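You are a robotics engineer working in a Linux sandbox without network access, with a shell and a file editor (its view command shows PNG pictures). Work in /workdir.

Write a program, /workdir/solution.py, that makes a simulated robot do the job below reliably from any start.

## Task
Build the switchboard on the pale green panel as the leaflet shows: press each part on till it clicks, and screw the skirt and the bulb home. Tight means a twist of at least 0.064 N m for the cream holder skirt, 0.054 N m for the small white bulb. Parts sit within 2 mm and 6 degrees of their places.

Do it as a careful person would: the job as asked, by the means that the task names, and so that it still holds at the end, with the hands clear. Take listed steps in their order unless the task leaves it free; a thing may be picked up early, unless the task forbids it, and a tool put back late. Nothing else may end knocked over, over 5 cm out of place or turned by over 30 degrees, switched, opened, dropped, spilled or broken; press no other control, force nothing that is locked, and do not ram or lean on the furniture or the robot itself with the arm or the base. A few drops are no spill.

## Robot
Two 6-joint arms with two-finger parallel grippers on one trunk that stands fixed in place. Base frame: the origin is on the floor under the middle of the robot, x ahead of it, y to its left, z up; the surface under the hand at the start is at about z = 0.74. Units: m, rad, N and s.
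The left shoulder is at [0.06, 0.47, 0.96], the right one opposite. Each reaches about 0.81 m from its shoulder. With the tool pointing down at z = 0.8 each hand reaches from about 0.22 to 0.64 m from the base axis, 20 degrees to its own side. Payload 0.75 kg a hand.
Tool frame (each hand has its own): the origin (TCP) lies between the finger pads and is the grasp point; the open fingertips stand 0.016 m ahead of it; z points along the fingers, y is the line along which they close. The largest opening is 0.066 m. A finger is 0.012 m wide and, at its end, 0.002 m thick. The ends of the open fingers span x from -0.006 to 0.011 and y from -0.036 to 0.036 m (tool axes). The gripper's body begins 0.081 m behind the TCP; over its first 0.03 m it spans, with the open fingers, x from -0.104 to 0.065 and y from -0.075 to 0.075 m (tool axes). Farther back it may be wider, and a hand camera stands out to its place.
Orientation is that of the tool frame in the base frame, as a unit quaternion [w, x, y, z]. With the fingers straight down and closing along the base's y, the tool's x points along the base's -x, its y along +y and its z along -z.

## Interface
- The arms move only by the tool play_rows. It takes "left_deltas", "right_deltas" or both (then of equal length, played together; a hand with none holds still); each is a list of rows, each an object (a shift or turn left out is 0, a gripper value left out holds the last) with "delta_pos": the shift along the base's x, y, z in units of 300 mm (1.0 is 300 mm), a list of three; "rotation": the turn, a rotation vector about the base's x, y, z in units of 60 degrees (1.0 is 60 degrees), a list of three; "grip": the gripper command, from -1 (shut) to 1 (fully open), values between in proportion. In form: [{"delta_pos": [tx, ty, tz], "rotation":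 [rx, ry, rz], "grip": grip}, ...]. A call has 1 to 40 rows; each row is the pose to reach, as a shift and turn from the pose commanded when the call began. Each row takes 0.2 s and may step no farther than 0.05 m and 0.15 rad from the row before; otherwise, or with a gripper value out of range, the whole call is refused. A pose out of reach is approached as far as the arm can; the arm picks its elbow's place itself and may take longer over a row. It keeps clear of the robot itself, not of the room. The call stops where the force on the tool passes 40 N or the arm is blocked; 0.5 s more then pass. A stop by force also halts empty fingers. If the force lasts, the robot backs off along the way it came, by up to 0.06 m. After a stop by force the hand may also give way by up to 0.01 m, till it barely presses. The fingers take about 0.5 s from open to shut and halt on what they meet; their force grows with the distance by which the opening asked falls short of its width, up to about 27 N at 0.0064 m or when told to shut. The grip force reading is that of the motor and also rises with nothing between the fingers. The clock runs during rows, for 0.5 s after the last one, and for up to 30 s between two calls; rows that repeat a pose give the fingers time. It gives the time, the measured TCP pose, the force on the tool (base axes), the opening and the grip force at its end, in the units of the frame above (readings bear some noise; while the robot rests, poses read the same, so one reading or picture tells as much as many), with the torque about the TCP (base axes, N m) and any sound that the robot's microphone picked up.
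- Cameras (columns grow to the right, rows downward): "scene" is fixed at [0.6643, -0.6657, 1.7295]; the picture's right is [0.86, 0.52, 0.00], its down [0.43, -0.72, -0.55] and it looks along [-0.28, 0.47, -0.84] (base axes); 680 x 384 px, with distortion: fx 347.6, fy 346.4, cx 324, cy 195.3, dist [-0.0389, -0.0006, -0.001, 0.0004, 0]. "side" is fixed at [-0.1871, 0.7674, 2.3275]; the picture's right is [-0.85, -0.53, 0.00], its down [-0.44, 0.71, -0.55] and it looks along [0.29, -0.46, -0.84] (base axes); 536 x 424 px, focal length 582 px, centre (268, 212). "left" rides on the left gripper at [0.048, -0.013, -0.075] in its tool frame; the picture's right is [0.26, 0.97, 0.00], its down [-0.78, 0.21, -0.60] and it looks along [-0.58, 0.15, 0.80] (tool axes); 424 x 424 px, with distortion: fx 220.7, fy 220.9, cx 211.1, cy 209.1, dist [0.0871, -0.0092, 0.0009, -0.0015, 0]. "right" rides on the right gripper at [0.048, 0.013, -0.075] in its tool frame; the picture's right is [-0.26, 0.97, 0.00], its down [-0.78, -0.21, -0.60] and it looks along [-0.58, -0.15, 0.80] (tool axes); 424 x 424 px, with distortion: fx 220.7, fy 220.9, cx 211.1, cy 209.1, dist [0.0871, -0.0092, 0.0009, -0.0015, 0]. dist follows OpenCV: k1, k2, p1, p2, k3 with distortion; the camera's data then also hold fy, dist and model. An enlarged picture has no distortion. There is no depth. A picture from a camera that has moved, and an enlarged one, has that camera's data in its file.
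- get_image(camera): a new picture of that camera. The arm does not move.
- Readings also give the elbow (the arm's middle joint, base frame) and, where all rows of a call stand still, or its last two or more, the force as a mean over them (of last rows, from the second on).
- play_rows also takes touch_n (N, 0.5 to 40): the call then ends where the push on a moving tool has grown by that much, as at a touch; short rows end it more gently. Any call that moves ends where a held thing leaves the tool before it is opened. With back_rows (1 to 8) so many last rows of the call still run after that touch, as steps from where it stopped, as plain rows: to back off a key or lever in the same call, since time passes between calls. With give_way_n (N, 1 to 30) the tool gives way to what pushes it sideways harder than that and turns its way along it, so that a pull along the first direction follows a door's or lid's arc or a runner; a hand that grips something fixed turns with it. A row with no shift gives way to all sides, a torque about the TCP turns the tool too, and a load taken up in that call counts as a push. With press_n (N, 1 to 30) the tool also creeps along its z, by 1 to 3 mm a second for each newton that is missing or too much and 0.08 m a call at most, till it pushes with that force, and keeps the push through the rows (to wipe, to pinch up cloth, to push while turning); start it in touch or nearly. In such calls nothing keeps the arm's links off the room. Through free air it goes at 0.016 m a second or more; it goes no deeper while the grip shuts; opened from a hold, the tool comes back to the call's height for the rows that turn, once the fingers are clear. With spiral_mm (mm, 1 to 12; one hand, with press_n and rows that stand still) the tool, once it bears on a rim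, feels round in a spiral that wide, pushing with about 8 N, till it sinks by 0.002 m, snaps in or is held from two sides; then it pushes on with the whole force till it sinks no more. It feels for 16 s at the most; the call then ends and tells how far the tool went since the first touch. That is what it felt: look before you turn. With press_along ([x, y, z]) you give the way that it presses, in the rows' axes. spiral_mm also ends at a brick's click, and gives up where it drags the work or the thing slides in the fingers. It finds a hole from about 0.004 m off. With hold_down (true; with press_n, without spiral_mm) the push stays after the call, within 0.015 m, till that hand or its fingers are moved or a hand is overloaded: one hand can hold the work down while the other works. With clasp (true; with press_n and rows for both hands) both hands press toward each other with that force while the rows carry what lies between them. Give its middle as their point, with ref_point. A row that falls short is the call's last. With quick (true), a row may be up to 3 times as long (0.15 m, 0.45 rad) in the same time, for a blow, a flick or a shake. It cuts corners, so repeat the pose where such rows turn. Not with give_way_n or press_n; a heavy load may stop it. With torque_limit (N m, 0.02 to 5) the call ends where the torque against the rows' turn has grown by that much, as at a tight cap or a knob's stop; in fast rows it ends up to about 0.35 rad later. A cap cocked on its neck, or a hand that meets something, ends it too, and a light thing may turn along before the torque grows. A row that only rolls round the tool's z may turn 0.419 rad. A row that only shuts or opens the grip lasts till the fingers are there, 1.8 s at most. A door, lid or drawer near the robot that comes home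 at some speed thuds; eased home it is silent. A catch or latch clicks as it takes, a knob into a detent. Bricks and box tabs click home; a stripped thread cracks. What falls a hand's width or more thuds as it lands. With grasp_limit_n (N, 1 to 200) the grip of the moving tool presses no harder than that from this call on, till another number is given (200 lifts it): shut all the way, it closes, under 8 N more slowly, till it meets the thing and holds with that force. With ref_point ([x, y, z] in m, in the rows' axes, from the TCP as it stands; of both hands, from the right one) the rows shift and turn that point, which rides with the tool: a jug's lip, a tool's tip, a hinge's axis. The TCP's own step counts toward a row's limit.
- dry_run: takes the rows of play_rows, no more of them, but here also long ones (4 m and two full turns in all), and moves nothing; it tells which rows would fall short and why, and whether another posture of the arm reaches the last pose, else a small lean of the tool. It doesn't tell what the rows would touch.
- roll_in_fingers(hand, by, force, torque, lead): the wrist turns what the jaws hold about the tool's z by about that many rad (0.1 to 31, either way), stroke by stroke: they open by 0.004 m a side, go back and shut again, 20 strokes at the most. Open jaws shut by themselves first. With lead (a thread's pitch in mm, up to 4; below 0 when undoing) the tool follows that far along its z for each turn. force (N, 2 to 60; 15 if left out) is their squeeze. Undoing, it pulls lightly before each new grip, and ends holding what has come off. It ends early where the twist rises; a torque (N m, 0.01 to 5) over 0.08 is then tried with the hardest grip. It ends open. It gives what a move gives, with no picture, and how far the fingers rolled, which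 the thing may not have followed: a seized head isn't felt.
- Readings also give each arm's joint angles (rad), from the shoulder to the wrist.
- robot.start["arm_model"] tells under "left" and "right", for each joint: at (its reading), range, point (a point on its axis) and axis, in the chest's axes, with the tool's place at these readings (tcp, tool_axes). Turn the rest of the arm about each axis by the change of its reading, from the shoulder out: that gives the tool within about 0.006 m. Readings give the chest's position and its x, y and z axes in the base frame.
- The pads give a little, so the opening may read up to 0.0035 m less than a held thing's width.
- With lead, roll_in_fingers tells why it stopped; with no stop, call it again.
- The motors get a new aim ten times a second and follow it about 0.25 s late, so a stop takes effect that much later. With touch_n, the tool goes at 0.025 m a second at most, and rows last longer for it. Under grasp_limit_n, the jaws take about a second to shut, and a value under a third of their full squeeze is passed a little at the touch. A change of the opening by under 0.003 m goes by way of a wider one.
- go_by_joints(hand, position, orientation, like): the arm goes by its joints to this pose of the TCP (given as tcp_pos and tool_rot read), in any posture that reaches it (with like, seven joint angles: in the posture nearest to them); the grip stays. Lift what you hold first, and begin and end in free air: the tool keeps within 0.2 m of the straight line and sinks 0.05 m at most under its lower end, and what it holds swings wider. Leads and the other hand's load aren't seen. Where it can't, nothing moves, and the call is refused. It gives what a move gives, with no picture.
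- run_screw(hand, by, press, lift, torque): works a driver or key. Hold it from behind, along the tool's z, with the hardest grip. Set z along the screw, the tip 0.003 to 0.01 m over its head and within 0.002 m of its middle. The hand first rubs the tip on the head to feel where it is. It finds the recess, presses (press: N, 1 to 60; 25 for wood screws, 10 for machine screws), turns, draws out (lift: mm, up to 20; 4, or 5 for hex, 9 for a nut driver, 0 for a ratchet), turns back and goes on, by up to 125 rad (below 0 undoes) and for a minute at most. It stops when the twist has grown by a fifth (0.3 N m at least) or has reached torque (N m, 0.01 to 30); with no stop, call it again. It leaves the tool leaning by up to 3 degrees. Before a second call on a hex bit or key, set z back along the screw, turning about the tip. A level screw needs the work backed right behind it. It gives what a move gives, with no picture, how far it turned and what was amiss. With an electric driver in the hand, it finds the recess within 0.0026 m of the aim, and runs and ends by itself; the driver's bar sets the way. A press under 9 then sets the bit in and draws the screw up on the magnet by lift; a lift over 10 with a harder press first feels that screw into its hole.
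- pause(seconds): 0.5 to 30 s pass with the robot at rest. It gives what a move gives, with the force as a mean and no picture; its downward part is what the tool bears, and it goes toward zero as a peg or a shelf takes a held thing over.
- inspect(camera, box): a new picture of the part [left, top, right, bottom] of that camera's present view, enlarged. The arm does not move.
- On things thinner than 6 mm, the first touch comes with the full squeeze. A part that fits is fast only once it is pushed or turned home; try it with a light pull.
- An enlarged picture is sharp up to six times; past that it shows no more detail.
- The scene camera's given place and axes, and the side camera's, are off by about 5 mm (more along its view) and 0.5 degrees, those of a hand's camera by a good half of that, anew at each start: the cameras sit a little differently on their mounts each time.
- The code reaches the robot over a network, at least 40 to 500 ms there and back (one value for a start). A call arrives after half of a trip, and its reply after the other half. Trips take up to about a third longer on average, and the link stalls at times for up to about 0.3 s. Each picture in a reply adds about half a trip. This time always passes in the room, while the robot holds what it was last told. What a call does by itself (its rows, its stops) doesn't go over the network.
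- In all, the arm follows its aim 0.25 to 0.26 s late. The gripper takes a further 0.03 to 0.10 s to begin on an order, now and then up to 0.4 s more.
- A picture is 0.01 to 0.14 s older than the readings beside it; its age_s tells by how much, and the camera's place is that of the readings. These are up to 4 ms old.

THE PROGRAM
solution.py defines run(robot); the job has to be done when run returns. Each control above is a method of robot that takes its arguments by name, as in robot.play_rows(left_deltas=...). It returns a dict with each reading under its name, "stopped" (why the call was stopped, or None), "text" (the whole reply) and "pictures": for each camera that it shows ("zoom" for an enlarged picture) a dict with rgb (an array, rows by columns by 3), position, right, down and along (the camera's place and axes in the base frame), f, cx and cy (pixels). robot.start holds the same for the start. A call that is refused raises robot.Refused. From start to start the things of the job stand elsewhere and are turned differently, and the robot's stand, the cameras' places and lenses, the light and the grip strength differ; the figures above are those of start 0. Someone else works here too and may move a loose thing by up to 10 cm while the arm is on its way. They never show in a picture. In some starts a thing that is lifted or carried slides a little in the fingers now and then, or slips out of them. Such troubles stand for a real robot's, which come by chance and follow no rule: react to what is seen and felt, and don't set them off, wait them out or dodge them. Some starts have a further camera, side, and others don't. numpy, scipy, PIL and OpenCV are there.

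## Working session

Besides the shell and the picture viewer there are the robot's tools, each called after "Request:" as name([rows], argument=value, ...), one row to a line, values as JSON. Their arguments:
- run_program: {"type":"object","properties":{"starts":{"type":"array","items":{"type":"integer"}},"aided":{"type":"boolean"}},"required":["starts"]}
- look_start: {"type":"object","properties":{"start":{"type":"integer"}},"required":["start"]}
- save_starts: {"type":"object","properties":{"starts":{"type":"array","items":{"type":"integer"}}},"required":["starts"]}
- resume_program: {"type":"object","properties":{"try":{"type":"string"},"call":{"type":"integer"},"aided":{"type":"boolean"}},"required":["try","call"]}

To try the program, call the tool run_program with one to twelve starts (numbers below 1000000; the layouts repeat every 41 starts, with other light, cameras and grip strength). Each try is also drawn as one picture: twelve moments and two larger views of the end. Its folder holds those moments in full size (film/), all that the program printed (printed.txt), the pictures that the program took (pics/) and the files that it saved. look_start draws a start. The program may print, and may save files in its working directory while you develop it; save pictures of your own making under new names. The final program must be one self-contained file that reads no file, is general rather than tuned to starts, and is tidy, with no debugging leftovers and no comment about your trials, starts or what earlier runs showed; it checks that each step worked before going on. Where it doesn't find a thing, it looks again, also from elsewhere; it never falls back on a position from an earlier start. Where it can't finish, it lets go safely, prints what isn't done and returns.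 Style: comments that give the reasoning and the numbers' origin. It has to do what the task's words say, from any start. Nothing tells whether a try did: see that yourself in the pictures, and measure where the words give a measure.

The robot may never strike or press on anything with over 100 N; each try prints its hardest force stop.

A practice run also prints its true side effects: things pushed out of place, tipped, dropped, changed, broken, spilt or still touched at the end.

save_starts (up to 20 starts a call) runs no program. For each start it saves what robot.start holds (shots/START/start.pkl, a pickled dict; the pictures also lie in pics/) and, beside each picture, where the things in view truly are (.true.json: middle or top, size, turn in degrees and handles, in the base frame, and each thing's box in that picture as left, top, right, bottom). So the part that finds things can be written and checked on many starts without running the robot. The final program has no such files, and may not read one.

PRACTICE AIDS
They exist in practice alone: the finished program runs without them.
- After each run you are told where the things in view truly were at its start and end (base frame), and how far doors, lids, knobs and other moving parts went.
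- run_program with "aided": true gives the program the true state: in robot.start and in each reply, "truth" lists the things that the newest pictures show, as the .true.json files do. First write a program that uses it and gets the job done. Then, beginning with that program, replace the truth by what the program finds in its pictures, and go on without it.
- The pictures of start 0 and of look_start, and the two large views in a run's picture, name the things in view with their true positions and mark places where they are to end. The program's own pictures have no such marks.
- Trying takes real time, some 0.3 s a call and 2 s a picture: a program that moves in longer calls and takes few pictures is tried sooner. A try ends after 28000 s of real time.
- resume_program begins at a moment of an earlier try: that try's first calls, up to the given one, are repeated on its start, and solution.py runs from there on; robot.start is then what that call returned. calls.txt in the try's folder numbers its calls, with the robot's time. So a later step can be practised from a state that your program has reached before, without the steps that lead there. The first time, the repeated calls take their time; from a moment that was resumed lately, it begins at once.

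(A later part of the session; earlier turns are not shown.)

Request:
run_program(starts=[40,201,202,203,205,206,207,208,209,210,211,212])

```text
start 40: the program ran to its end; ended at 1198 s after 515 calls; force stops 0; side effects: none; picture: runs/033_start40/film.png
truly, at the start (base frame, m): black circuit breaker middle [0.64, -0.078, 0.757], turned -12.0 degrees; white fuse base middle [0.363, 0.417, 0.749], turned 18.0 degrees; white fuse carrier middle [0.297, 0.298, 0.758], turned -86.0 degrees; brown fuse base middle [0.651, 0.236, 0.749], turned -117.0 degrees; brown fuse carrier middle [0.376, 0.138, 0.762], turned -63.0 degrees; cream light switch middle [0.293, 0.237, 0.752], turned -3.0 degrees; cream light switch middle [0.397, 0.369, 0.752], turned -49.0 degrees; cream light switch middle [0.621, 0.171, 0.752], turned 8.0 degrees; rubber cable bush middle [0.586, 0.019, 0.757], turned -139.0 degrees; rubber cable bush middle [0.581, 0.342, 0.757], turned -170.0 degrees; pilot lamp body middle [0.493, 0.134, 0.761], turned -94.0 degrees; red lamp lens middle [0.521, 0.308, 0.757], turned -82.0 degrees; grey fan regulator middle [0.447, -0.256, 0.766], turned -38.0 degrees; black regulator knob middle [0.6, -0.151, 0.757], turned -68.0 degrees; outlet contact base middle [0.48, -0.541, 0.75], turned -149.0 degrees; white outlet cover middle [0.32, -0.516, 0.751], turned 14.0 degrees
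truly, at the end (base frame, m): black circuit breaker middle [0.455, -0.391, 0.765], turned -19.0 degrees; white fuse base middle [0.363, 0.417, 0.749], turned 18.0 degrees; white fuse carrier middle [0.297, 0.298, 0.758], turned -86.0 degrees; brown fuse base middle [0.651, 0.236, 0.749], turned -117.0 degrees; brown fuse carrier middle [0.376, 0.138, 0.762], turned -62.0 degrees; cream light switch middle [0.293, 0.237, 0.752], turned -3.0 degrees; cream light switch middle [0.397, 0.369, 0.752], turned -49.0 degrees; cream light switch middle [0.621, 0.171, 0.752], turned 8.0 degrees; rubber cable bush middle [0.586, 0.019, 0.757], turned -139.0 degrees; rubber cable bush middle [0.581, 0.342, 0.757], turned -170.0 degrees; pilot lamp body middle [0.493, 0.134, 0.761], turned -94.0 degrees; red lamp lens middle [0.521, 0.308, 0.757], turned -82.0 degrees; grey fan regulator middle [0.447, -0.256, 0.766], turned -38.0 degrees; black regulator knob middle [0.6, -0.151, 0.757], turned -68.0 degrees; outlet contact base middle [0.48, -0.541, 0.75], turned -149.0 degrees; white outlet cover middle [0.32, -0.516, 0.751], turned 14.0 degrees
Stopped: the breaker is not in the fingers as it should be.
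Not done: breaker at the seat of the breaker.
Not done: white base at the seat of the white base.
Not done: brown base at the seat of the brown base.
Not done: white carrier at the seat of the white base.
Not done: brown carrier at the seat of the brown base.
Not done: switch at the seat of the switch 1.
Not done: switch at the seat of the switch 2.
Not done: switch at the seat of the switch 3.
Not done: bush at the seat of the bush 1.
Not done: bush at the seat of the bush 2.
Not done: regulator at the seat of the regulator.
Not done: lamp body at the seat of the lamp body.
Not done: knob at the seat of the regulator.
Not done: lens at the seat of the lamp body.
Not done: holder at the seat of the holder.
Not done: outlet base at the seat of the outlet base.
Not done: skirt at the seat of the holder.
Not done: cover at the seat of the outlet base.
Not done: bulb at the seat of the holder.

start 201: the program ran to its end; ended at 1728 s after 997 calls; force stops 0; side effects: none; picture: runs/033_start201/film.png
truly, at the start (base frame, m): black circuit breaker middle [0.371, 0.35, 0.77], turned 81.0 degrees; white fuse base middle [0.299, 0.405, 0.749], turned -20.0 degrees; white fuse carrier middle [0.483, 0.415, 0.753], turned -122.0 degrees; brown fuse base middle [0.297, 0.303, 0.749], turned 9.0 degrees; brown fuse carrier middle [0.342, 0.465, 0.753], turned -99.0 degrees; cream light switch middle [0.621, 0.249, 0.752], turned 177.0 degrees; cream light switch middle [0.373, 0.193, 0.761], turned 127.0 degrees; cream light switch middle [0.512, 0.301, 0.761], turned -96.0 degrees; rubber cable bush middle [0.711, 0.283, 0.748], turned -88.0 degrees; rubber cable bush middle [0.631, 0.061, 0.748], turned -41.0 degrees; pilot lamp body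 middle [0.581, 0.121, 0.761], turned 79.0 degrees; red lamp lens middle [0.585, 0.392, 0.757], turned -178.0 degrees; grey fan regulator middle [0.6, -0.31, 0.766], turned -120.0 degrees; black regulator knob middle [0.343, -0.523, 0.748], turned -99.0 degrees; outlet contact base middle [0.424, -0.296, 0.759], turned 174.0 degrees; white outlet cover middle [0.609, -0.388, 0.754], turned 123.0 degrees
truly, at the end (base frame, m): black circuit breaker middle [0.487, 0.075, 0.785], turned -90.0 degrees; white fuse base middle [0.487, 0.027, 0.773], turned 90.0 degrees; white fuse carrier middle [0.487, 0.027, 0.784], turned 90.0 degrees; brown fuse base middle [0.487, -0.017, 0.773], turned 90.0 degrees; brown fuse carrier middle [0.487, -0.017, 0.785], turned -90.0 degrees; cream light switch middle [0.409, 0.003, 0.775], turned 90.0 degrees; cream light switch middle [0.409, 0.079, 0.775], turned -90.0 degrees; cream light switch middle [0.409, 0.041, 0.775], turned -90.0 degrees; rubber cable bush middle [0.364, 0.02, 0.772], turned 120.0 degrees; rubber cable bush middle [0.364, 0.06, 0.772], turned 59.0 degrees; pilot lamp body middle [0.494, -0.052, 0.776], turned -163.0 degrees; red lamp lens middle [0.494, -0.052, 0.789], turned -161.0 degrees; grey fan regulator middle [0.403, -0.05, 0.78], turned 90.0 degrees; black regulator knob middle [0.403, -0.05, 0.795], turned 101.0 degrees; outlet contact base middle [0.403, -0.119, 0.773], turned -90.0 degrees; white outlet cover middle [0.403, -0.119, 0.782], turned -90.0 degrees
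The switchboard is built: every catch has clicked, and the skirt and the bulb are tight.

start 202: the program ran to its end; ended at 1746 s after 920 calls; force stops 0; side effects: none; picture: runs/033_start202/film.png
truly, at the start (base frame, m): black circuit breaker middle [0.37, 0.325, 0.77], turned -41.0 degrees; white fuse base middle [0.592, 0.058, 0.758], turned -65.0 degrees; white fuse carrier middle [0.299, 0.495, 0.753], turned 161.0 degrees; brown fuse base middle [0.544, 0.475, 0.758], turned -124.0 degrees; brown fuse carrier middle [0.599, 0.158, 0.762], turned 126.0 degrees; cream light switch middle [0.625, 0.409, 0.757], turned -131.0 degrees; cream light switch middle [0.315, 0.57, 0.752], turned 146.0 degrees; cream light switch middle [0.338, 0.252, 0.761], turned -146.0 degrees; rubber cable bush middle [0.48, 0.303, 0.757], turned 66.0 degrees; rubber cable bush middle [0.449, 0.232, 0.757], turned 118.0 degrees; pilot lamp body middle [0.538, 0.56, 0.752], turned 96.0 degrees; red lamp lens middle [0.455, 0.565, 0.748], turned -75.0 degrees; grey fan regulator middle [0.52, -0.317, 0.766], turned 1.0 degrees; black regulator knob middle [0.332, -0.158, 0.757], turned -44.0 degrees; outlet contact base middle [0.602, -0.112, 0.759], turned 60.0 degrees; white outlet cover middle [0.406, -0.419, 0.746], turned -114.0 degrees
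truly, at the end (base frame, m): black circuit breaker middle [0.488, 0.175, 0.785], turned -90.0 degrees; white fuse base middle [0.488, 0.127, 0.773], turned 90.0 degrees; white fuse carrier middle [0.488, 0.127, 0.785], turned -90.0 degrees; brown fuse base middle [0.488, 0.083, 0.773], turned 90.0 degrees; brown fuse carrier middle [0.488, 0.083, 0.784], turned 90.0 degrees; cream light switch middle [0.41, 0.141, 0.775], turned 90.0 degrees; cream light switch middle [0.41, 0.103, 0.775], turned 90.0 degrees; cream light switch middle [0.41, 0.179, 0.775], turned -90.0 degrees; rubber cable bush middle [0.365, 0.12, 0.772], turned -105.0 degrees; rubber cable bush middle [0.365, 0.16, 0.772], turned -74.0 degrees; pilot lamp body middle [0.495, 0.048, 0.776], turned 168.0 degrees; red lamp lens middle [0.495, 0.048, 0.789], turned -21.0 degrees; grey fan regulator middle [0.404, 0.05, 0.78], turned -90.0 degrees; black regulator knob middle [0.404, 0.05, 0.795], turned 156.0 degrees; outlet contact base middle [0.404, -0.019, 0.773], turned 90.0 degrees; white outlet cover middle [0.404, -0.019, 0.782], turned -90.0 degrees
The switchboard is built: every catch has clicked, and the skirt and the bulb are tight.

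start 203: the program ran to its end; ended at 2048 s after 1001 calls; force stops 0; side effects: none; picture: runs/033_start203/film.png
truly, at the start (base frame, m): black circuit breaker middle [0.449, 0.173, 0.77], turned -118.0 degrees; white fuse base middle [0.609, 0.114, 0.758], turned 103.0 degrees; white fuse carrier middle [0.509, 0.356, 0.762], turned -33.0 degrees; brown fuse base middle [0.529, 0.266, 0.758], turned -36.0 degrees; brown fuse carrier middle [0.508, 0.455, 0.753], turned -3.0 degrees; cream light switch middle [0.614, 0.224, 0.759], turned 100.0 degrees; cream light switch middle [0.31, 0.435, 0.752], turned -114.0 degrees; cream light switch middle [0.279, 0.321, 0.752], turned -16.0 degrees; rubber cable bush middle [0.296, 0.206, 0.748], turned 42.0 degrees; rubber cable bush middle [0.624, -0.011, 0.748], turned 121.0 degrees; pilot lamp body middle [0.391, 0.248, 0.761], turned 10.0 degrees; red lamp lens middle [0.555, 0.361, 0.757], turned 129.0 degrees; grey fan regulator middle [0.571, -0.226, 0.766], turned 158.0 degrees; black regulator knob middle [0.372, -0.501, 0.748], turned 37.0 degrees; outlet contact base middle [0.283, -0.486, 0.75], turned -25.0 degrees; white outlet cover middle [0.502, -0.385, 0.755], turned 129.0 degrees
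truly, at the end (base frame, m): black circuit breaker middle [0.487, 0.074, 0.785], turned 90.0 degrees; white fuse base middle [0.487, 0.026, 0.773], turned 90.0 degrees; white fuse carrier middle [0.486, 0.026, 0.784], turned 90.0 degrees; brown fuse base middle [0.487, -0.018, 0.773], turned 90.0 degrees; brown fuse carrier middle [0.486, -0.018, 0.784], turned 90.0 degrees; cream light switch middle [0.409, 0.078, 0.775], turned 90.0 degrees; cream light switch middle [0.409, 0.002, 0.775], turned 90.0 degrees; cream light switch middle [0.409, 0.04, 0.775], turned -90.0 degrees; rubber cable bush middle [0.364, 0.019, 0.772], turned -41.0 degrees; rubber cable bush middle [0.364, 0.059, 0.772], turned -106.0 degrees; pilot lamp body middle [0.494, -0.053, 0.776], turned 28.0 degrees; red lamp lens middle [0.494, -0.053, 0.789], turned -31.0 degrees; grey fan regulator middle [0.403, -0.051, 0.78], turned 0.0 degrees; black regulator knob middle [0.403, -0.051, 0.795], turned 81.0 degrees; outlet contact base middle [0.403, -0.12, 0.773], turned -90.0 degrees; white outlet cover middle [0.403, -0.12, 0.782], turned 90.0 degrees
The switchboard is built: every catch has clicked, and the skirt and the bulb are tight.

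start 205: the program ran to its end; ended at 2115 s after 1050 calls; force stops 0; side effects: none; picture: runs/033_start205/film.png
truly, at the start (base frame, m): black circuit breaker middle [0.453, 0.325, 0.761], turned 171.0 degrees; white fuse base middle [0.517, 0.093, 0.758], turned 111.0 degrees; white fuse carrier middle [0.558, 0.234, 0.762], turned 137.0 degrees; brown fuse base middle [0.626, 0.149, 0.755], turned 118.0 degrees; brown fuse carrier middle [0.521, 0.173, 0.762], turned 170.0 degrees; cream light switch middle [0.618, -0.129, 0.758], turned 110.0 degrees; cream light switch middle [0.323, 0.069, 0.761], turned -112.0 degrees; cream light switch middle [0.43, 0.037, 0.761], turned 161.0 degrees; rubber cable bush middle [0.292, 0.309, 0.748], turned 177.0 degrees; rubber cable bush middle [0.385, 0.263, 0.748], turned 73.0 degrees; pilot lamp body middle [0.637, 0.074, 0.752], turned -161.0 degrees; red lamp lens middle [0.42, 0.266, 0.748], turned -18.0 degrees; grey fan regulator middle [0.301, -0.304, 0.763], turned -82.0 degrees; black regulator knob middle [0.497, -0.379, 0.757], turned -52.0 degrees; outlet contact base middle [0.369, -0.514, 0.759], turned -109.0 degrees; white outlet cover middle [0.498, -0.55, 0.755], turned -111.0 degrees
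truly, at the end (base frame, m): black circuit breaker middle [0.489, -0.075, 0.785], turned 90.0 degrees; white fuse base middle [0.489, -0.123, 0.773], turned -90.0 degrees; white fuse carrier middle [0.489, -0.123, 0.784], turned 90.0 degrees; brown fuse base middle [0.489, -0.167, 0.773], turned -90.0 degrees; brown fuse carrier middle [0.489, -0.167, 0.784], turned -89.0 degrees; cream light switch middle [0.411, -0.147, 0.775], turned 90.0 degrees; cream light switch middle [0.411, -0.109, 0.775], turned 90.0 degrees; cream light switch middle [0.411, -0.071, 0.775], turned 91.0 degrees; rubber cable bush middle [0.366, -0.13, 0.772], turned -76.0 degrees; rubber cable bush middle [0.366, -0.09, 0.772], turned -178.0 degrees; pilot lamp body middle [0.496, -0.202, 0.776], turned 125.0 degrees; red lamp lens middle [0.496, -0.202, 0.789], turned 86.0 degrees; grey fan regulator middle [0.405, -0.2, 0.78], turned -90.0 degrees; black regulator knob middle [0.405, -0.2, 0.795], turned -63.0 degrees; outlet contact base middle [0.405, -0.269, 0.773], turned 90.0 degrees; white outlet cover middle [0.405, -0.269, 0.782], turned -90.0 degrees
The switchboard is built: every catch has clicked, and the skirt and the bulb are tight.

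start 206: the program ran to its end; ended at 2061 s after 923 calls; force stops 0; side effects: none; picture: runs/033_start206/film.png
truly, at the start (base frame, m): black circuit breaker middle [0.612, 0.213, 0.769], turned -52.0 degrees; white fuse base middle [0.669, 0.349, 0.749], turned 154.0 degrees; white fuse carrier middle [0.638, 0.485, 0.751], turned -158.0 degrees; brown fuse base middle [0.525, 0.543, 0.749], turned 110.0 degrees; brown fuse carrier middle [0.515, 0.35, 0.762], turned 172.0 degrees; cream light switch middle [0.574, 0.382, 0.761], turned -61.0 degrees; cream light switch middle [0.408, 0.575, 0.752], turned 56.0 degrees; cream light switch middle [0.333, 0.416, 0.761], turned -179.0 degrees; rubber cable bush middle [0.295, 0.292, 0.748], turned 128.0 degrees; rubber cable bush middle [0.473, 0.233, 0.757], turned 91.0 degrees; pilot lamp body middle [0.285, 0.393, 0.752], turned 76.0 degrees; red lamp lens middle [0.421, 0.277, 0.757], turned 27.0 degrees; grey fan regulator middle [0.365, -0.158, 0.766], turned -80.0 degrees; black regulator knob middle [0.454, -0.301, 0.757], turned 113.0 degrees; outlet contact base middle [0.572, -0.115, 0.759], turned -73.0 degrees; white outlet cover middle [0.571, -0.257, 0.755], turned -62.0 degrees
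truly, at the end (base frame, m): black circuit breaker middle [0.487, 0.174, 0.785], turned -90.0 degrees; white fuse base middle [0.487, 0.126, 0.773], turned 90.0 degrees; white fuse carrier middle [0.486, 0.126, 0.784], turned 90.0 degrees; brown fuse base middle [0.487, 0.082, 0.773], turned -90.0 degrees; brown fuse carrier middle [0.486, 0.082, 0.784], turned 90.0 degrees; cream light switch middle [0.409, 0.14, 0.775], turned -90.0 degrees; cream light switch middle [0.409, 0.102, 0.775], turned -90.0 degrees; cream light switch middle [0.409, 0.178, 0.775], turned 90.0 degrees; rubber cable bush middle [0.364, 0.119, 0.772], turned 56.0 degrees; rubber cable bush middle [0.364, 0.159, 0.772], turned -92.0 degrees; pilot lamp body middle [0.493, 0.047, 0.776], turned -119.0 degrees; red lamp lens middle [0.493, 0.047, 0.789], turned -157.0 degrees; grey fan regulator middle [0.402, 0.049, 0.78], turned 180.0 degrees; black regulator knob middle [0.402, 0.049, 0.795], turned 4.0 degrees; outlet contact base middle [0.402, -0.02, 0.773], turned 90.0 degrees; white outlet cover middle [0.402, -0.02, 0.782], turned -90.0 degrees
The switchboard is built: every catch has clicked, and the skirt and the bulb are tight.

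start 207: the program ran to its end; ended at 2248 s after 1135 calls; force stops 0; side effects: none; picture: runs/033_start207/film.png
truly, at the start (base frame, m): black circuit breaker middle [0.554, 0.108, 0.77], turned 147.0 degrees; white fuse base middle [0.45, 0.099, 0.758], turned -64.0 degrees; white fuse carrier middle [0.556, 0.309, 0.758], turned 176.0 degrees; brown fuse base middle [0.621, 0.272, 0.758], turned -143.0 degrees; brown fuse carrier middle [0.35, 0.208, 0.753], turned -12.0 degrees; cream light switch middle [0.346, -0.142, 0.752], turned 177.0 degrees; cream light switch middle [0.619, -0.038, 0.761], turned 47.0 degrees; cream light switch middle [0.353, 0.275, 0.758], turned 143.0 degrees; rubber cable bush middle [0.348, 0.33, 0.748], turned 100.0 degrees; rubber cable bush middle [0.348, -0.018, 0.746], turned 108.0 degrees; pilot lamp body middle [0.614, 0.19, 0.761], turned 73.0 degrees; red lamp lens middle [0.419, 0.228, 0.757], turned 165.0 degrees; grey fan regulator middle [0.528, -0.486, 0.766], turned -62.0 degrees; black regulator knob middle [0.622, -0.232, 0.757], turned -9.0 degrees; outlet contact base middle [0.389, -0.428, 0.759], turned 135.0 degrees; white outlet cover middle [0.778, -0.442, 0.746], turned 126.0 degrees
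truly, at the end (base frame, m): black circuit breaker middle [0.539, -0.025, 0.785], turned -90.0 degrees; white fuse base middle [0.539, -0.073, 0.773], turned 90.0 degrees; white fuse carrier middle [0.539, -0.073, 0.784], turned -90.0 degrees; brown fuse base middle [0.539, -0.117, 0.773], turned -90.0 degrees; brown fuse carrier middle [0.539, -0.117, 0.784], turned 90.0 degrees; cream light switch middle [0.461, -0.021, 0.775], turned 90.0 degrees; cream light switch middle [0.461, -0.059, 0.775], turned 90.0 degrees; cream light switch middle [0.461, -0.097, 0.775], turned 90.0 degrees; rubber cable bush middle [0.416, -0.04, 0.772], turned 44.0 degrees; pilot lamp body middle [0.546, -0.152, 0.776], turned -156.0 degrees; red lamp lens middle [0.546, -0.152, 0.789], turned 155.0 degrees; grey fan regulator middle [0.455, -0.15, 0.78], turned -180.0 degrees; black regulator knob middle [0.455, -0.15, 0.795], turned 6.0 degrees; outlet contact base middle [0.455, -0.219, 0.773], turned -90.0 degrees; white outlet cover middle [0.455, -0.219, 0.782], turned 90.0 degrees; lamp holder base middle [0.539, -0.211, 0.782], turned 135.0 degrees
The switchboard is built: every catch has clicked, and the skirt and the bulb are tight.

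start 208: the program ran to its end; ended at 2289 s after 1108 calls; force stops 0; side effects: none; picture: runs/033_start208/film.png
truly, at the start (base frame, m): black circuit breaker middle [0.511, 0.171, 0.77], turned -57.0 degrees; white fuse base middle [0.377, 0.355, 0.749], turned -21.0 degrees; white fuse carrier middle [0.492, 0.277, 0.762], turned 60.0 degrees; brown fuse base middle [0.435, 0.242, 0.758], turned -178.0 degrees; brown fuse carrier middle [0.483, 0.361, 0.753], turned -82.0 degrees; cream light switch middle [0.3, -0.181, 0.757], turned -93.0 degrees; cream light switch middle [0.356, 0.177, 0.761], turned 113.0 degrees; cream light switch middle [0.623, 0.034, 0.757], turned -107.0 degrees; rubber cable bush middle [0.515, 0.062, 0.757], turned 116.0 degrees; rubber cable bush middle [0.518, -0.276, 0.757], turned -12.0 degrees; pilot lamp body middle [0.651, 0.161, 0.752], turned 104.0 degrees; red lamp lens middle [0.287, 0.009, 0.748], turned 125.0 degrees; grey fan regulator middle [0.617, -0.341, 0.763], turned -21.0 degrees; black regulator knob middle [0.457, -0.384, 0.757], turned 118.0 degrees; outlet contact base middle [0.341, -0.481, 0.759], turned 89.0 degrees; white outlet cover middle [0.307, -0.232, 0.753], turned 89.0 degrees
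truly, at the end (base frame, m): black circuit breaker middle [0.489, -0.025, 0.785], turned -90.0 degrees; white fuse base middle [0.489, -0.073, 0.773], turned -90.0 degrees; white fuse carrier middle [0.489, -0.073, 0.784], turned -90.0 degrees; brown fuse base middle [0.489, -0.117, 0.773], turned 90.0 degrees; brown fuse carrier middle [0.489, -0.117, 0.784], turned -90.0 degrees; cream light switch middle [0.411, -0.059, 0.775], turned -89.0 degrees; cream light switch middle [0.411, -0.021, 0.775], turned -90.0 degrees; cream light switch middle [0.411, -0.097, 0.775], turned 90.0 degrees; rubber cable bush middle [0.366, -0.04, 0.772], turned 102.0 degrees; rubber cable bush middle [0.366, -0.08, 0.772], turned 31.0 degrees; pilot lamp body middle [0.496, -0.152, 0.776], turned 134.0 degrees; red lamp lens middle [0.496, -0.152, 0.789], turned 36.0 degrees; grey fan regulator middle [0.405, -0.15, 0.78], turned -180.0 degrees; black regulator knob middle [0.405, -0.15, 0.795], turned 90.0 degrees; outlet contact base middle [0.405, -0.219, 0.773], turned 90.0 degrees; white outlet cover middle [0.405, -0.219, 0.782], turned 90.0 degrees
The switchboard is built: every catch has clicked, and the skirt and the bulb are tight.

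start 209: the program ran to its end; ended at 2041 s after 1078 calls; force stops 0; side effects: none; picture: runs/033_start209/film.png
truly, at the start (base frame, m): black circuit breaker middle [0.52, 0.201, 0.77], turned -153.0 degrees; white fuse base middle [0.379, 0.017, 0.758], turned -33.0 degrees; white fuse carrier middle [0.474, 0.043, 0.762], turned -140.0 degrees; brown fuse base middle [0.403, 0.3, 0.749], turned -92.0 degrees; brown fuse carrier middle [0.414, 0.111, 0.762], turned 81.0 degrees; cream light switch middle [0.316, 0.263, 0.752], turned 95.0 degrees; cream light switch middle [0.332, 0.133, 0.761], turned 35.0 degrees; cream light switch middle [0.533, 0.112, 0.761], turned 107.0 degrees; rubber cable bush middle [0.303, -0.13, 0.746], turned -95.0 degrees; rubber cable bush middle [0.623, -0.144, 0.748], turned -57.0 degrees; pilot lamp body middle [0.622, 0.173, 0.752], turned 131.0 degrees; red lamp lens middle [0.556, 0.037, 0.757], turned 150.0 degrees; grey fan regulator middle [0.477, -0.533, 0.766], turned -110.0 degrees; black regulator knob middle [0.348, -0.652, 0.748], turned -173.0 degrees; outlet contact base middle [0.589, -0.496, 0.759], turned 89.0 degrees; white outlet cover middle [0.446, -0.606, 0.752], turned 104.0 degrees
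truly, at the end (base frame, m): black circuit breaker middle [0.487, -0.076, 0.785], turned -90.0 degrees; white fuse base middle [0.487, -0.124, 0.773], turned -90.0 degrees; white fuse carrier middle [0.487, -0.124, 0.784], turned -90.0 degrees; brown fuse base middle [0.487, -0.168, 0.773], turned -90.0 degrees; brown fuse carrier middle [0.487, -0.168, 0.785], turned 90.0 degrees; cream light switch middle [0.409, -0.11, 0.775], turned -90.0 degrees; cream light switch middle [0.409, -0.072, 0.775], turned 90.0 degrees; cream light switch middle [0.409, -0.148, 0.775], turned -90.0 degrees; rubber cable bush middle [0.364, -0.091, 0.772], turned 0.0 degrees; rubber cable bush middle [0.364, -0.131, 0.772], turned -63.0 degrees; pilot lamp body middle [0.494, -0.203, 0.776], turned -143.0 degrees; red lamp lens middle [0.494, -0.203, 0.789], turned 126.0 degrees; grey fan regulator middle [0.403, -0.201, 0.78], turned 180.0 degrees; black regulator knob middle [0.403, -0.201, 0.795], turned 23.0 degrees; outlet contact base middle [0.403, -0.27, 0.773], turned -90.0 degrees; white outlet cover middle [0.403, -0.27, 0.782], turned -90.0 degrees
The switchboard is built: every catch has clicked, and the skirt and the bulb are tight.

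start 210: the program ran to its end; ended at 1713 s after 937 calls; force stops 0; side effects: none; picture: runs/033_start210/film.png
truly, at the start (base frame, m): black circuit breaker middle [0.348, 0.194, 0.77], turned 160.0 degrees; white fuse base middle [0.296, 0.165, 0.749], turned -1.0 degrees; white fuse carrier middle [0.482, 0.21, 0.762], turned 149.0 degrees; brown fuse base middle [0.571, 0.34, 0.758], turned -153.0 degrees; brown fuse carrier middle [0.296, 0.394, 0.753], turned -11.0 degrees; cream light switch middle [0.425, 0.445, 0.752], turned -147.0 degrees; cream light switch middle [0.407, 0.17, 0.761], turned 157.0 degrees; cream light switch middle [0.435, 0.269, 0.761], turned -115.0 degrees; rubber cable bush middle [0.388, 0.39, 0.757], turned 126.0 degrees; rubber cable bush middle [0.524, 0.195, 0.757], turned 74.0 degrees; pilot lamp body middle [0.619, 0.132, 0.749], turned -95.0 degrees; red lamp lens middle [0.267, 0.098, 0.749], turned -101.0 degrees; grey fan regulator middle [0.369, -0.387, 0.766], turned -66.0 degrees; black regulator knob middle [0.304, -0.42, 0.753], turned 0.0 degrees; outlet contact base middle [0.46, -0.326, 0.759], turned 97.0 degrees; white outlet cover middle [0.618, -0.151, 0.752], turned -177.0 degrees
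truly, at the end (base frame, m): black circuit breaker middle [0.487, 0.074, 0.785], turned 90.0 degrees; white fuse base middle [0.487, 0.026, 0.773], turned 90.0 degrees; white fuse carrier middle [0.486, 0.026, 0.784], turned -90.0 degrees; brown fuse base middle [0.487, -0.018, 0.773], turned 90.0 degrees; brown fuse carrier middle [0.486, -0.018, 0.784], turned 90.0 degrees; cream light switch middle [0.409, 0.002, 0.775], turned 90.0 degrees; cream light switch middle [0.409, 0.078, 0.775], turned -90.0 degrees; cream light switch middle [0.409, 0.04, 0.775], turned 90.0 degrees; rubber cable bush middle [0.364, 0.019, 0.772], turned 1.0 degrees; rubber cable bush middle [0.364, 0.059, 0.772], turned 79.0 degrees; pilot lamp body middle [0.494, -0.053, 0.776], turned 4.0 degrees; red lamp lens middle [0.494, -0.053, 0.789], turned -82.0 degrees; grey fan regulator middle [0.403, -0.051, 0.78], turned -180.0 degrees; black regulator knob middle [0.403, -0.051, 0.795], turned -168.0 degrees; outlet contact base middle [0.403, -0.12, 0.773], turned 90.0 degrees; white outlet cover middle [0.403, -0.12, 0.782], turned -90.0 degrees
The switchboard is built: every catch has clicked, and the skirt and the bulb are tight.

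start 211: the program ran to its end; ended at 1677 s after 934 calls; force stops 0; side effects: none; picture: runs/033_start211/film.png
truly, at the start (base frame, m): black circuit breaker middle [0.615, 0.344, 0.768], turned -24.0 degrees; white fuse base middle [0.509, 0.358, 0.758], turned -168.0 degrees; white fuse carrier middle [0.616, 0.188, 0.753], turned -174.0 degrees; brown fuse base middle [0.511, 0.487, 0.749], turned 128.0 degrees; brown fuse carrier middle [0.416, 0.524, 0.753], turned -24.0 degrees; cream light switch middle [0.624, 0.069, 0.752], turned -170.0 degrees; cream light switch middle [0.383, 0.273, 0.761], turned -54.0 degrees; cream light switch middle [0.3, 0.25, 0.757], turned -62.0 degrees; rubber cable bush middle [0.491, 0.18, 0.757], turned -45.0 degrees; rubber cable bush middle [0.323, -0.097, 0.757], turned 157.0 degrees; pilot lamp body middle [0.319, 0.387, 0.761], turned 129.0 degrees; red lamp lens middle [0.279, 0.426, 0.748], turned 75.0 degrees; grey fan regulator middle [0.366, -0.421, 0.761], turned -104.0 degrees; black regulator knob middle [0.277, 0.015, 0.748], turned 21.0 degrees; outlet contact base middle [0.304, -0.278, 0.756], turned 0.0 degrees; white outlet cover middle [0.41, -0.162, 0.755], turned 30.0 degrees
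truly, at the end (base frame, m): black circuit breaker middle [0.489, 0.124, 0.785], turned 90.0 degrees; white fuse base middle [0.489, 0.076, 0.773], turned -90.0 degrees; white fuse carrier middle [0.488, 0.076, 0.784], turned 90.0 degrees; brown fuse base middle [0.489, 0.032, 0.773], turned -90.0 degrees; brown fuse carrier middle [0.489, 0.032, 0.784], turned 90.0 degrees; cream light switch middle [0.411, 0.09, 0.775], turned 90.0 degrees; cream light switch middle [0.411, 0.128, 0.775], turned -90.0 degrees; cream light switch middle [0.411, 0.052, 0.775], turned 90.0 degrees; rubber cable bush middle [0.366, 0.109, 0.772], turned -45.0 degrees; rubber cable bush middle [0.366, 0.069, 0.772], turned 39.0 degrees; pilot lamp body middle [0.496, -0.003, 0.776], turned 13.0 degrees; red lamp lens middle [0.496, -0.003, 0.789], turned -109.0 degrees; grey fan regulator middle [0.405, -0.001, 0.78], turned 90.0 degrees; black regulator knob middle [0.405, -0.001, 0.795], turned -130.0 degrees; outlet contact base middle [0.405, -0.07, 0.773], turned 90.0 degrees; white outlet cover middle [0.405, -0.07, 0.782], turned -91.0 degrees
The switchboard is built: every catch has clicked, and the skirt and the bulb are tight.

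start 212: the program ran to its end; ended at 2251 s after 1119 calls; force stops 0; side effects: none; picture: runs/033_start212/film.png
truly, at the start (base frame, m): black circuit breaker middle [0.578, -0.08, 0.77], turned -94.0 degrees; white fuse base middle [0.362, 0.221, 0.758], turned 138.0 degrees; white fuse carrier middle [0.405, 0.042, 0.762], turned 150.0 degrees; brown fuse base middle [0.299, 0.173, 0.749], turned 178.0 degrees; brown fuse carrier middle [0.458, 0.277, 0.762], turned 26.0 degrees; cream light switch middle [0.3, -0.174, 0.757], turned -136.0 degrees; cream light switch middle [0.341, 0.289, 0.761], turned 120.0 degrees; cream light switch middle [0.693, 0.156, 0.752], turned -3.0 degrees; rubber cable bush middle [0.302, -0.049, 0.746], turned -86.0 degrees; rubber cable bush middle [0.443, 0.096, 0.757], turned -124.0 degrees; pilot lamp body middle [0.578, 0.202, 0.761], turned 107.0 degrees; red lamp lens middle [0.594, 0.274, 0.757], turned -101.0 degrees; grey fan regulator middle [0.585, -0.164, 0.766], turned -97.0 degrees; black regulator knob middle [0.634, -0.448, 0.748], turned 109.0 degrees; outlet contact base middle [0.536, -0.306, 0.759], turned 28.0 degrees; white outlet cover middle [0.297, -0.436, 0.751], turned -89.0 degrees
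truly, at the end (base frame, m): black circuit breaker middle [0.487, -0.027, 0.785], turned -90.0 degrees; white fuse base middle [0.487, -0.075, 0.773], turned -90.0 degrees; white fuse carrier middle [0.486, -0.075, 0.784], turned 90.0 degrees; brown fuse base middle [0.487, -0.119, 0.773], turned -90.0 degrees; brown fuse carrier middle [0.486, -0.119, 0.784], turned 90.0 degrees; cream light switch middle [0.409, -0.061, 0.775], turned 90.0 degrees; cream light switch middle [0.409, -0.023, 0.775], turned -90.0 degrees; cream light switch middle [0.409, -0.099, 0.775], turned 90.0 degrees; rubber cable bush middle [0.364, -0.082, 0.772], turned 60.0 degrees; rubber cable bush middle [0.364, -0.042, 0.772], turned -147.0 degrees; pilot lamp body middle [0.494, -0.154, 0.776], turned 102.0 degrees; red lamp lens middle [0.494, -0.154, 0.789], turned -179.0 degrees; grey fan regulator middle [0.403, -0.152, 0.78], turned 90.0 degrees; black regulator knob middle [0.403, -0.152, 0.795], turned -86.0 degrees; outlet contact base middle [0.403, -0.221, 0.773], turned 90.0 degrees; white outlet cover middle [0.403, -0.221, 0.782], turned -89.0 degrees
The switchboard is built: every catch has clicked, and the skirt and the bulb are tight.
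```

View /workdir/runs/033_start40/film.png

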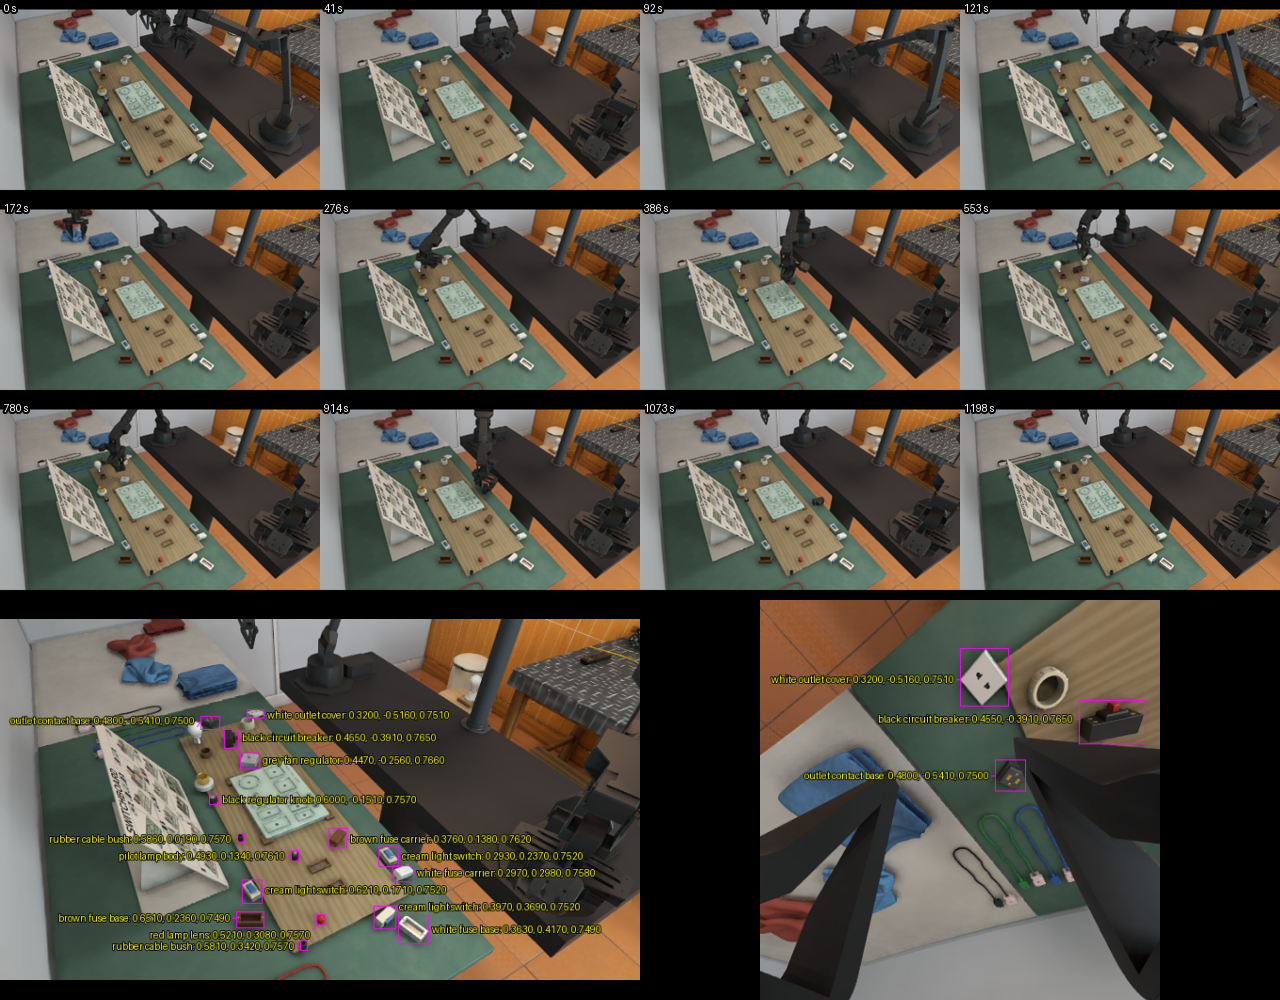

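```bash
cd /workdir; cp solution.py /workdir/dev/solution_033.py; ls runs/033_start40 runs/033_start40/pics | head -30; ls runs/033_start40/pics | wc -l; cat src/l_job.py
```

```text
runs/033_start40:
calls.txt
film
film.png
pics
printed.txt
solution.py

runs/033_start40/pics:
000_left.json
000_left.png
000_right.json
000_right.png
000_scene.json
000_scene.png
000_side.json
000_side.png
005_zoom.json
005_zoom.png
008_zoom.json
008_zoom.png
010_zoom.json
010_zoom.png
013_zoom.json
013_zoom.png
015_zoom.json
015_zoom.png
018_zoom.json
018_zoom.png
020_zoom.json
326
# ---------------------------------------------------------------------------------------------
# The job
# ---------------------------------------------------------------------------------------------

class Job(Screwing):
    """Works through the leaflet's steps, and picks itself up after trouble."""

    # The part of the present step, once it is in its seat.
    part = None

    @property
    def setbacks(self):
        """What a further try may get past; an odd picture can make a fit fail with a ValueError."""
        return Trouble, self.robot.Refused, ValueError

    def seat_pose(self, step):
        return self.room.panel @ frame(position=np.r_[np.array(SEATS[step.seat]) * MM, step.height])

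    def persist(self, action):
        """Repeat an action till it tells that it is done, recovering from what goes wrong.

        It gives up after 36 goes, or when the same thing has gone wrong ten times.
        """
        trouble, troubles = None, collections.Counter()
        for _ in range(36):
            try:
                if isinstance(trouble, Stuck):
                    self.make_room(trouble.thing)
                elif trouble:
                    self.recover(isinstance(trouble, Missing) and trouble.thing is self.part and (
                        trouble.sure or troubles[str(trouble)] > 1 and not self.part.clicked))
                trouble = None
                if action():
                    return
            except self.setbacks as error:
                log('  TROUBLE', type(error).__name__, error, where())  #DEV
                trouble = error
                troubles[str(error)] += 1
                if troubles[str(error)] >= 10:
                    break
        raise Trouble(trouble or "it does not come to an end")

    def recover(self, part_lost=False):
        """Get clear, and find out how things stand: in the hand, or else under it."""
        arm, hold = self.active, self.hold
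        if hold and hold.filled and not hold.thing.seated:
            self.part = None
            hold.failures += 1
            self.lift_clear(hold)
            if hold.failures <= PATIENCE:
                self.see_held(hold)
            return
        point = carry(arm.pose, PINCH[None])[0]
        if point[2] < PANEL_Z + 0.09:
            arm.relax()
            self.let_go(arm)
        self.hold = None
        if part_lost and self.part:
            self.part.seated = False
        gone = [thing for thing in (hold and hold.thing, self.part) if thing and not thing.seated]
        self.room.things = [thing for thing in self.room.things if thing not in gone]
        if self.part in gone:
            self.part = None
        if gone and self.room.floor(point[None])[0] > PANEL_Z - 5 * MM:
            self.lost_at = np.r_[point[:2], PANEL_Z + 15 * MM]
        self.find_panel_again()
        self.search_near(point)

    def pick_up(self, thing):
        step = next(step for step in self.steps if step.part == thing.name)
        self.planner = Planner(self.arms, self.room, thing, self.seat_pose(step), self.rng)
        self.take(thing, self.planner.taking())

    def clear_spot(self, point):
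        """Move the part that lies at a point to a place where it is easy to take."""
        def things_there():
            return [t for t in self.room.loose() if np.linalg.norm(t.middle - point) < 25 * MM]

        if not self.hold and things_there():
            self.examine(things_there()[0])
        if not self.hold and things_there():
            self.pick_up(things_there()[0])
        if self.hold:
            self.set_down(self.hold, self.planner.placing(self.hold, to_stay=True)[0])
        return not things_there()

    def make_room(self, thing):
        """Move one of a part's neighbours away: a leaning hand needs about 15 cm of free table."""
        near = [t.middle for t in self.room.loose() if 0 < np.linalg.norm(t.middle - thing.middle) < 0.15]
        if near:
            self.clear_spot(near[self.rng.integers(len(near))])

    def is_hemmed_in(self, thing):
        """Whether the parts that are seated before this one will leave no good grasp on it."""
        last = max(k for k, step in enumerate(STEPS) if step.part == thing.name)
        built, grasps = copy.copy(self.room), Grasps(thing.kind)
        built.things = [Thing(step.part, self.kinds[step.part], self.seat_pose(step)) for step in STEPS[:last]]
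        return all(rate_places(arm, thing.kind, levelled(thing)[None], grasps.poses, grasps.widths + TAKING_GAP,
                               built.solids(arm))[0].min() > 9 for arm in self.arms)

    def fetch(self, step):
        """One grasp's worth of the part's way; tells whether it is now in its seat."""
        if not self.hold:
            self.pick_up(self.locate(step.part, self.seat_pose(step)))
        hold = self.hold
        fit_to_seat = hold.thing.name == step.part and hold.failures < PATIENCE
        goal, is_seat = self.planner.placing(hold, self.seat_pose(step) if fit_to_seat else None)
        if not is_seat:
            self.set_down(hold, goal)
            if hold.failures:
                self.find_panel_again()
            return False
        try:
            (self.set_on if step.part in PITCHES else self.press_on)(hold, goal, step)
        finally:
            if hold.thing.seated:
                self.part = hold.thing
                self.part.pose = shifted(self.seat_pose(step), step.bearing * (step.part in PITCHES) * UP)
        self.let_go(hold.arm)
        return True

    def clicked_within(self, reach):
        """The parts that have clicked round the present one: the nearest first, and of those the lowest."""
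        def distance(thing):
            return np.round(np.linalg.norm((thing.pose - self.part.pose)[:2, 3]), 2)

        return sorted((thing for thing in self.room.things if thing.clicked and distance(thing) <= reach),
                      key=lambda thing: (distance(thing), thing.pose[2, 3]))

    def mend(self, step):
        """Press on parts, the likeliest first, till every catch holds again.

        A catch takes only when its own part is pushed, not by way of what sits on that part. Of
        a stack, the lower part has the longer lever against it and is the likelier to be loose.
        """
        self.due += self.doubts.pop(step.seat, 0)
        stack, fewest = self.clicked_within(0.01), self.loose_catches
        # A finger may have brushed a neighbour. With other doubts open, its click would prove nothing.
        neighbours = [] if self.doubts else self.clicked_within(0.075)[len(stack):]
        # Pressing may loosen the other part of the stack, so that can take a few rounds. The
        # last ones only undo the harm that the others may have done.
        rounds = [(thing, True) for thing in 3 * stack + neighbours + 2 * stack] + [(t, False) for t in 3 * stack]
        for thing, hopeful in rounds:
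            if self.loose_catches > (0 if hopeful else max(fewest, 0)):
                log('  MEND', self.loose_catches, thing.name)  #DEV
                most = 21 if "carrier" in thing.name else 15
                (self.press_again if self.room.is_covered(thing) else self.push_home)(thing, most)
            fewest = min(fewest, self.loose_catches)
        if self.loose_catches > 0:
            log('  UNBALANCED', self.loose_catches)  #DEV
            self.doubts[step.seat] = self.loose_catches
        self.due -= self.loose_catches

    def secure(self, step):
        """Make the part in its seat fast, and any that this loosens; tells whether it is."""
        part = self.part
        if step.part in PITCHES and not part.tight:
            self.mend(step)
            self.screw_home(part, self.seat_pose(step))
        if not part.clicked and not part.tight:
            self.push_home(part, 21)
        # If it gives no click it may be fast already, on a part beneath that has come loose.
        for thing in self.clicked_within(0.01) + [part]:
            if not part.clicked and not part.tight:
                self.press_again(thing, 21)
                part.clicked |= self.loose_catches <= 0
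        self.mend(step)
        self.see_seated(self.active, part, part.pose)  #DEV
        return part.clicked or part.tight

    def do_step(self, step):
        self.part = self.lost_at = None
        self.due += step.part not in PITCHES
        self.persist(lambda: (self.part or self.fetch(step)) and self.secure(step))
        self.part.pose = self.seat_pose(step)
        self.steps.remove(step)

    def prepare(self):
        """Calibrate the arms on the panel, find the parts, and fetch out those behind the panel."""
        for tries_left in (2, 1, 0):
            try:
                self.calibrate()
                break
            except self.setbacks:
                log('  TROUBLE in calibration', where())  #DEV
                if not tries_left:
                    raise
        self.persist(lambda: self.survey() or True)
        for point in sorted((t.middle for t in self.room.loose() if self.is_hemmed_in(t)), key=tuple):
            log('EARLY', point * 1e3)  #DEV
            # What can't be moved now gets another chance when its turn comes.
            with contextlib.suppress(Trouble):
                self.persist(lambda: self.clear_spot(point))

    def stand_clear(self):
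        """Put down what is still in the fingers, and park the hand."""
        arm = self.active
        for _ in range(3):
            try:
                if self.hold and self.hold.filled and not self.hold.thing.seated:
                    self.hold.failures += PATIENCE
                    self.lift_clear(self.hold)
                    self.set_down(self.hold, self.planner.placing(self.hold)[0])
                if arm and arm.pose[2, 3] < PANEL_Z + 0.1:
                    self.let_go(arm)
                if arm:
                    self.travel(arm, self.parked(arm))
                return
            except self.setbacks as error:
                print(f"In getting clear: {error}.")


def run(robot):
    job = Job(robot)
    try:
        job.prepare()
        # The leaflet's order is binding, so the work ends at a step that can't be done.
        for step in STEPS:
            job.do_step(step)
    except job.setbacks as error:
        print(f"Stopped: {error}.")
    job.stand_clear()
    for step in job.steps:
        print(f"Not done: {step.part} at the seat of the {step.seat}.")
    for seat in job.doubts:
        print(f"Not sure: a catch at or near the {seat} may not be holding.")
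    if not job.steps and not job.doubts:
        print("The switchboard is built: every catch has clicked, and the skirt and the bulb are tight.")
```

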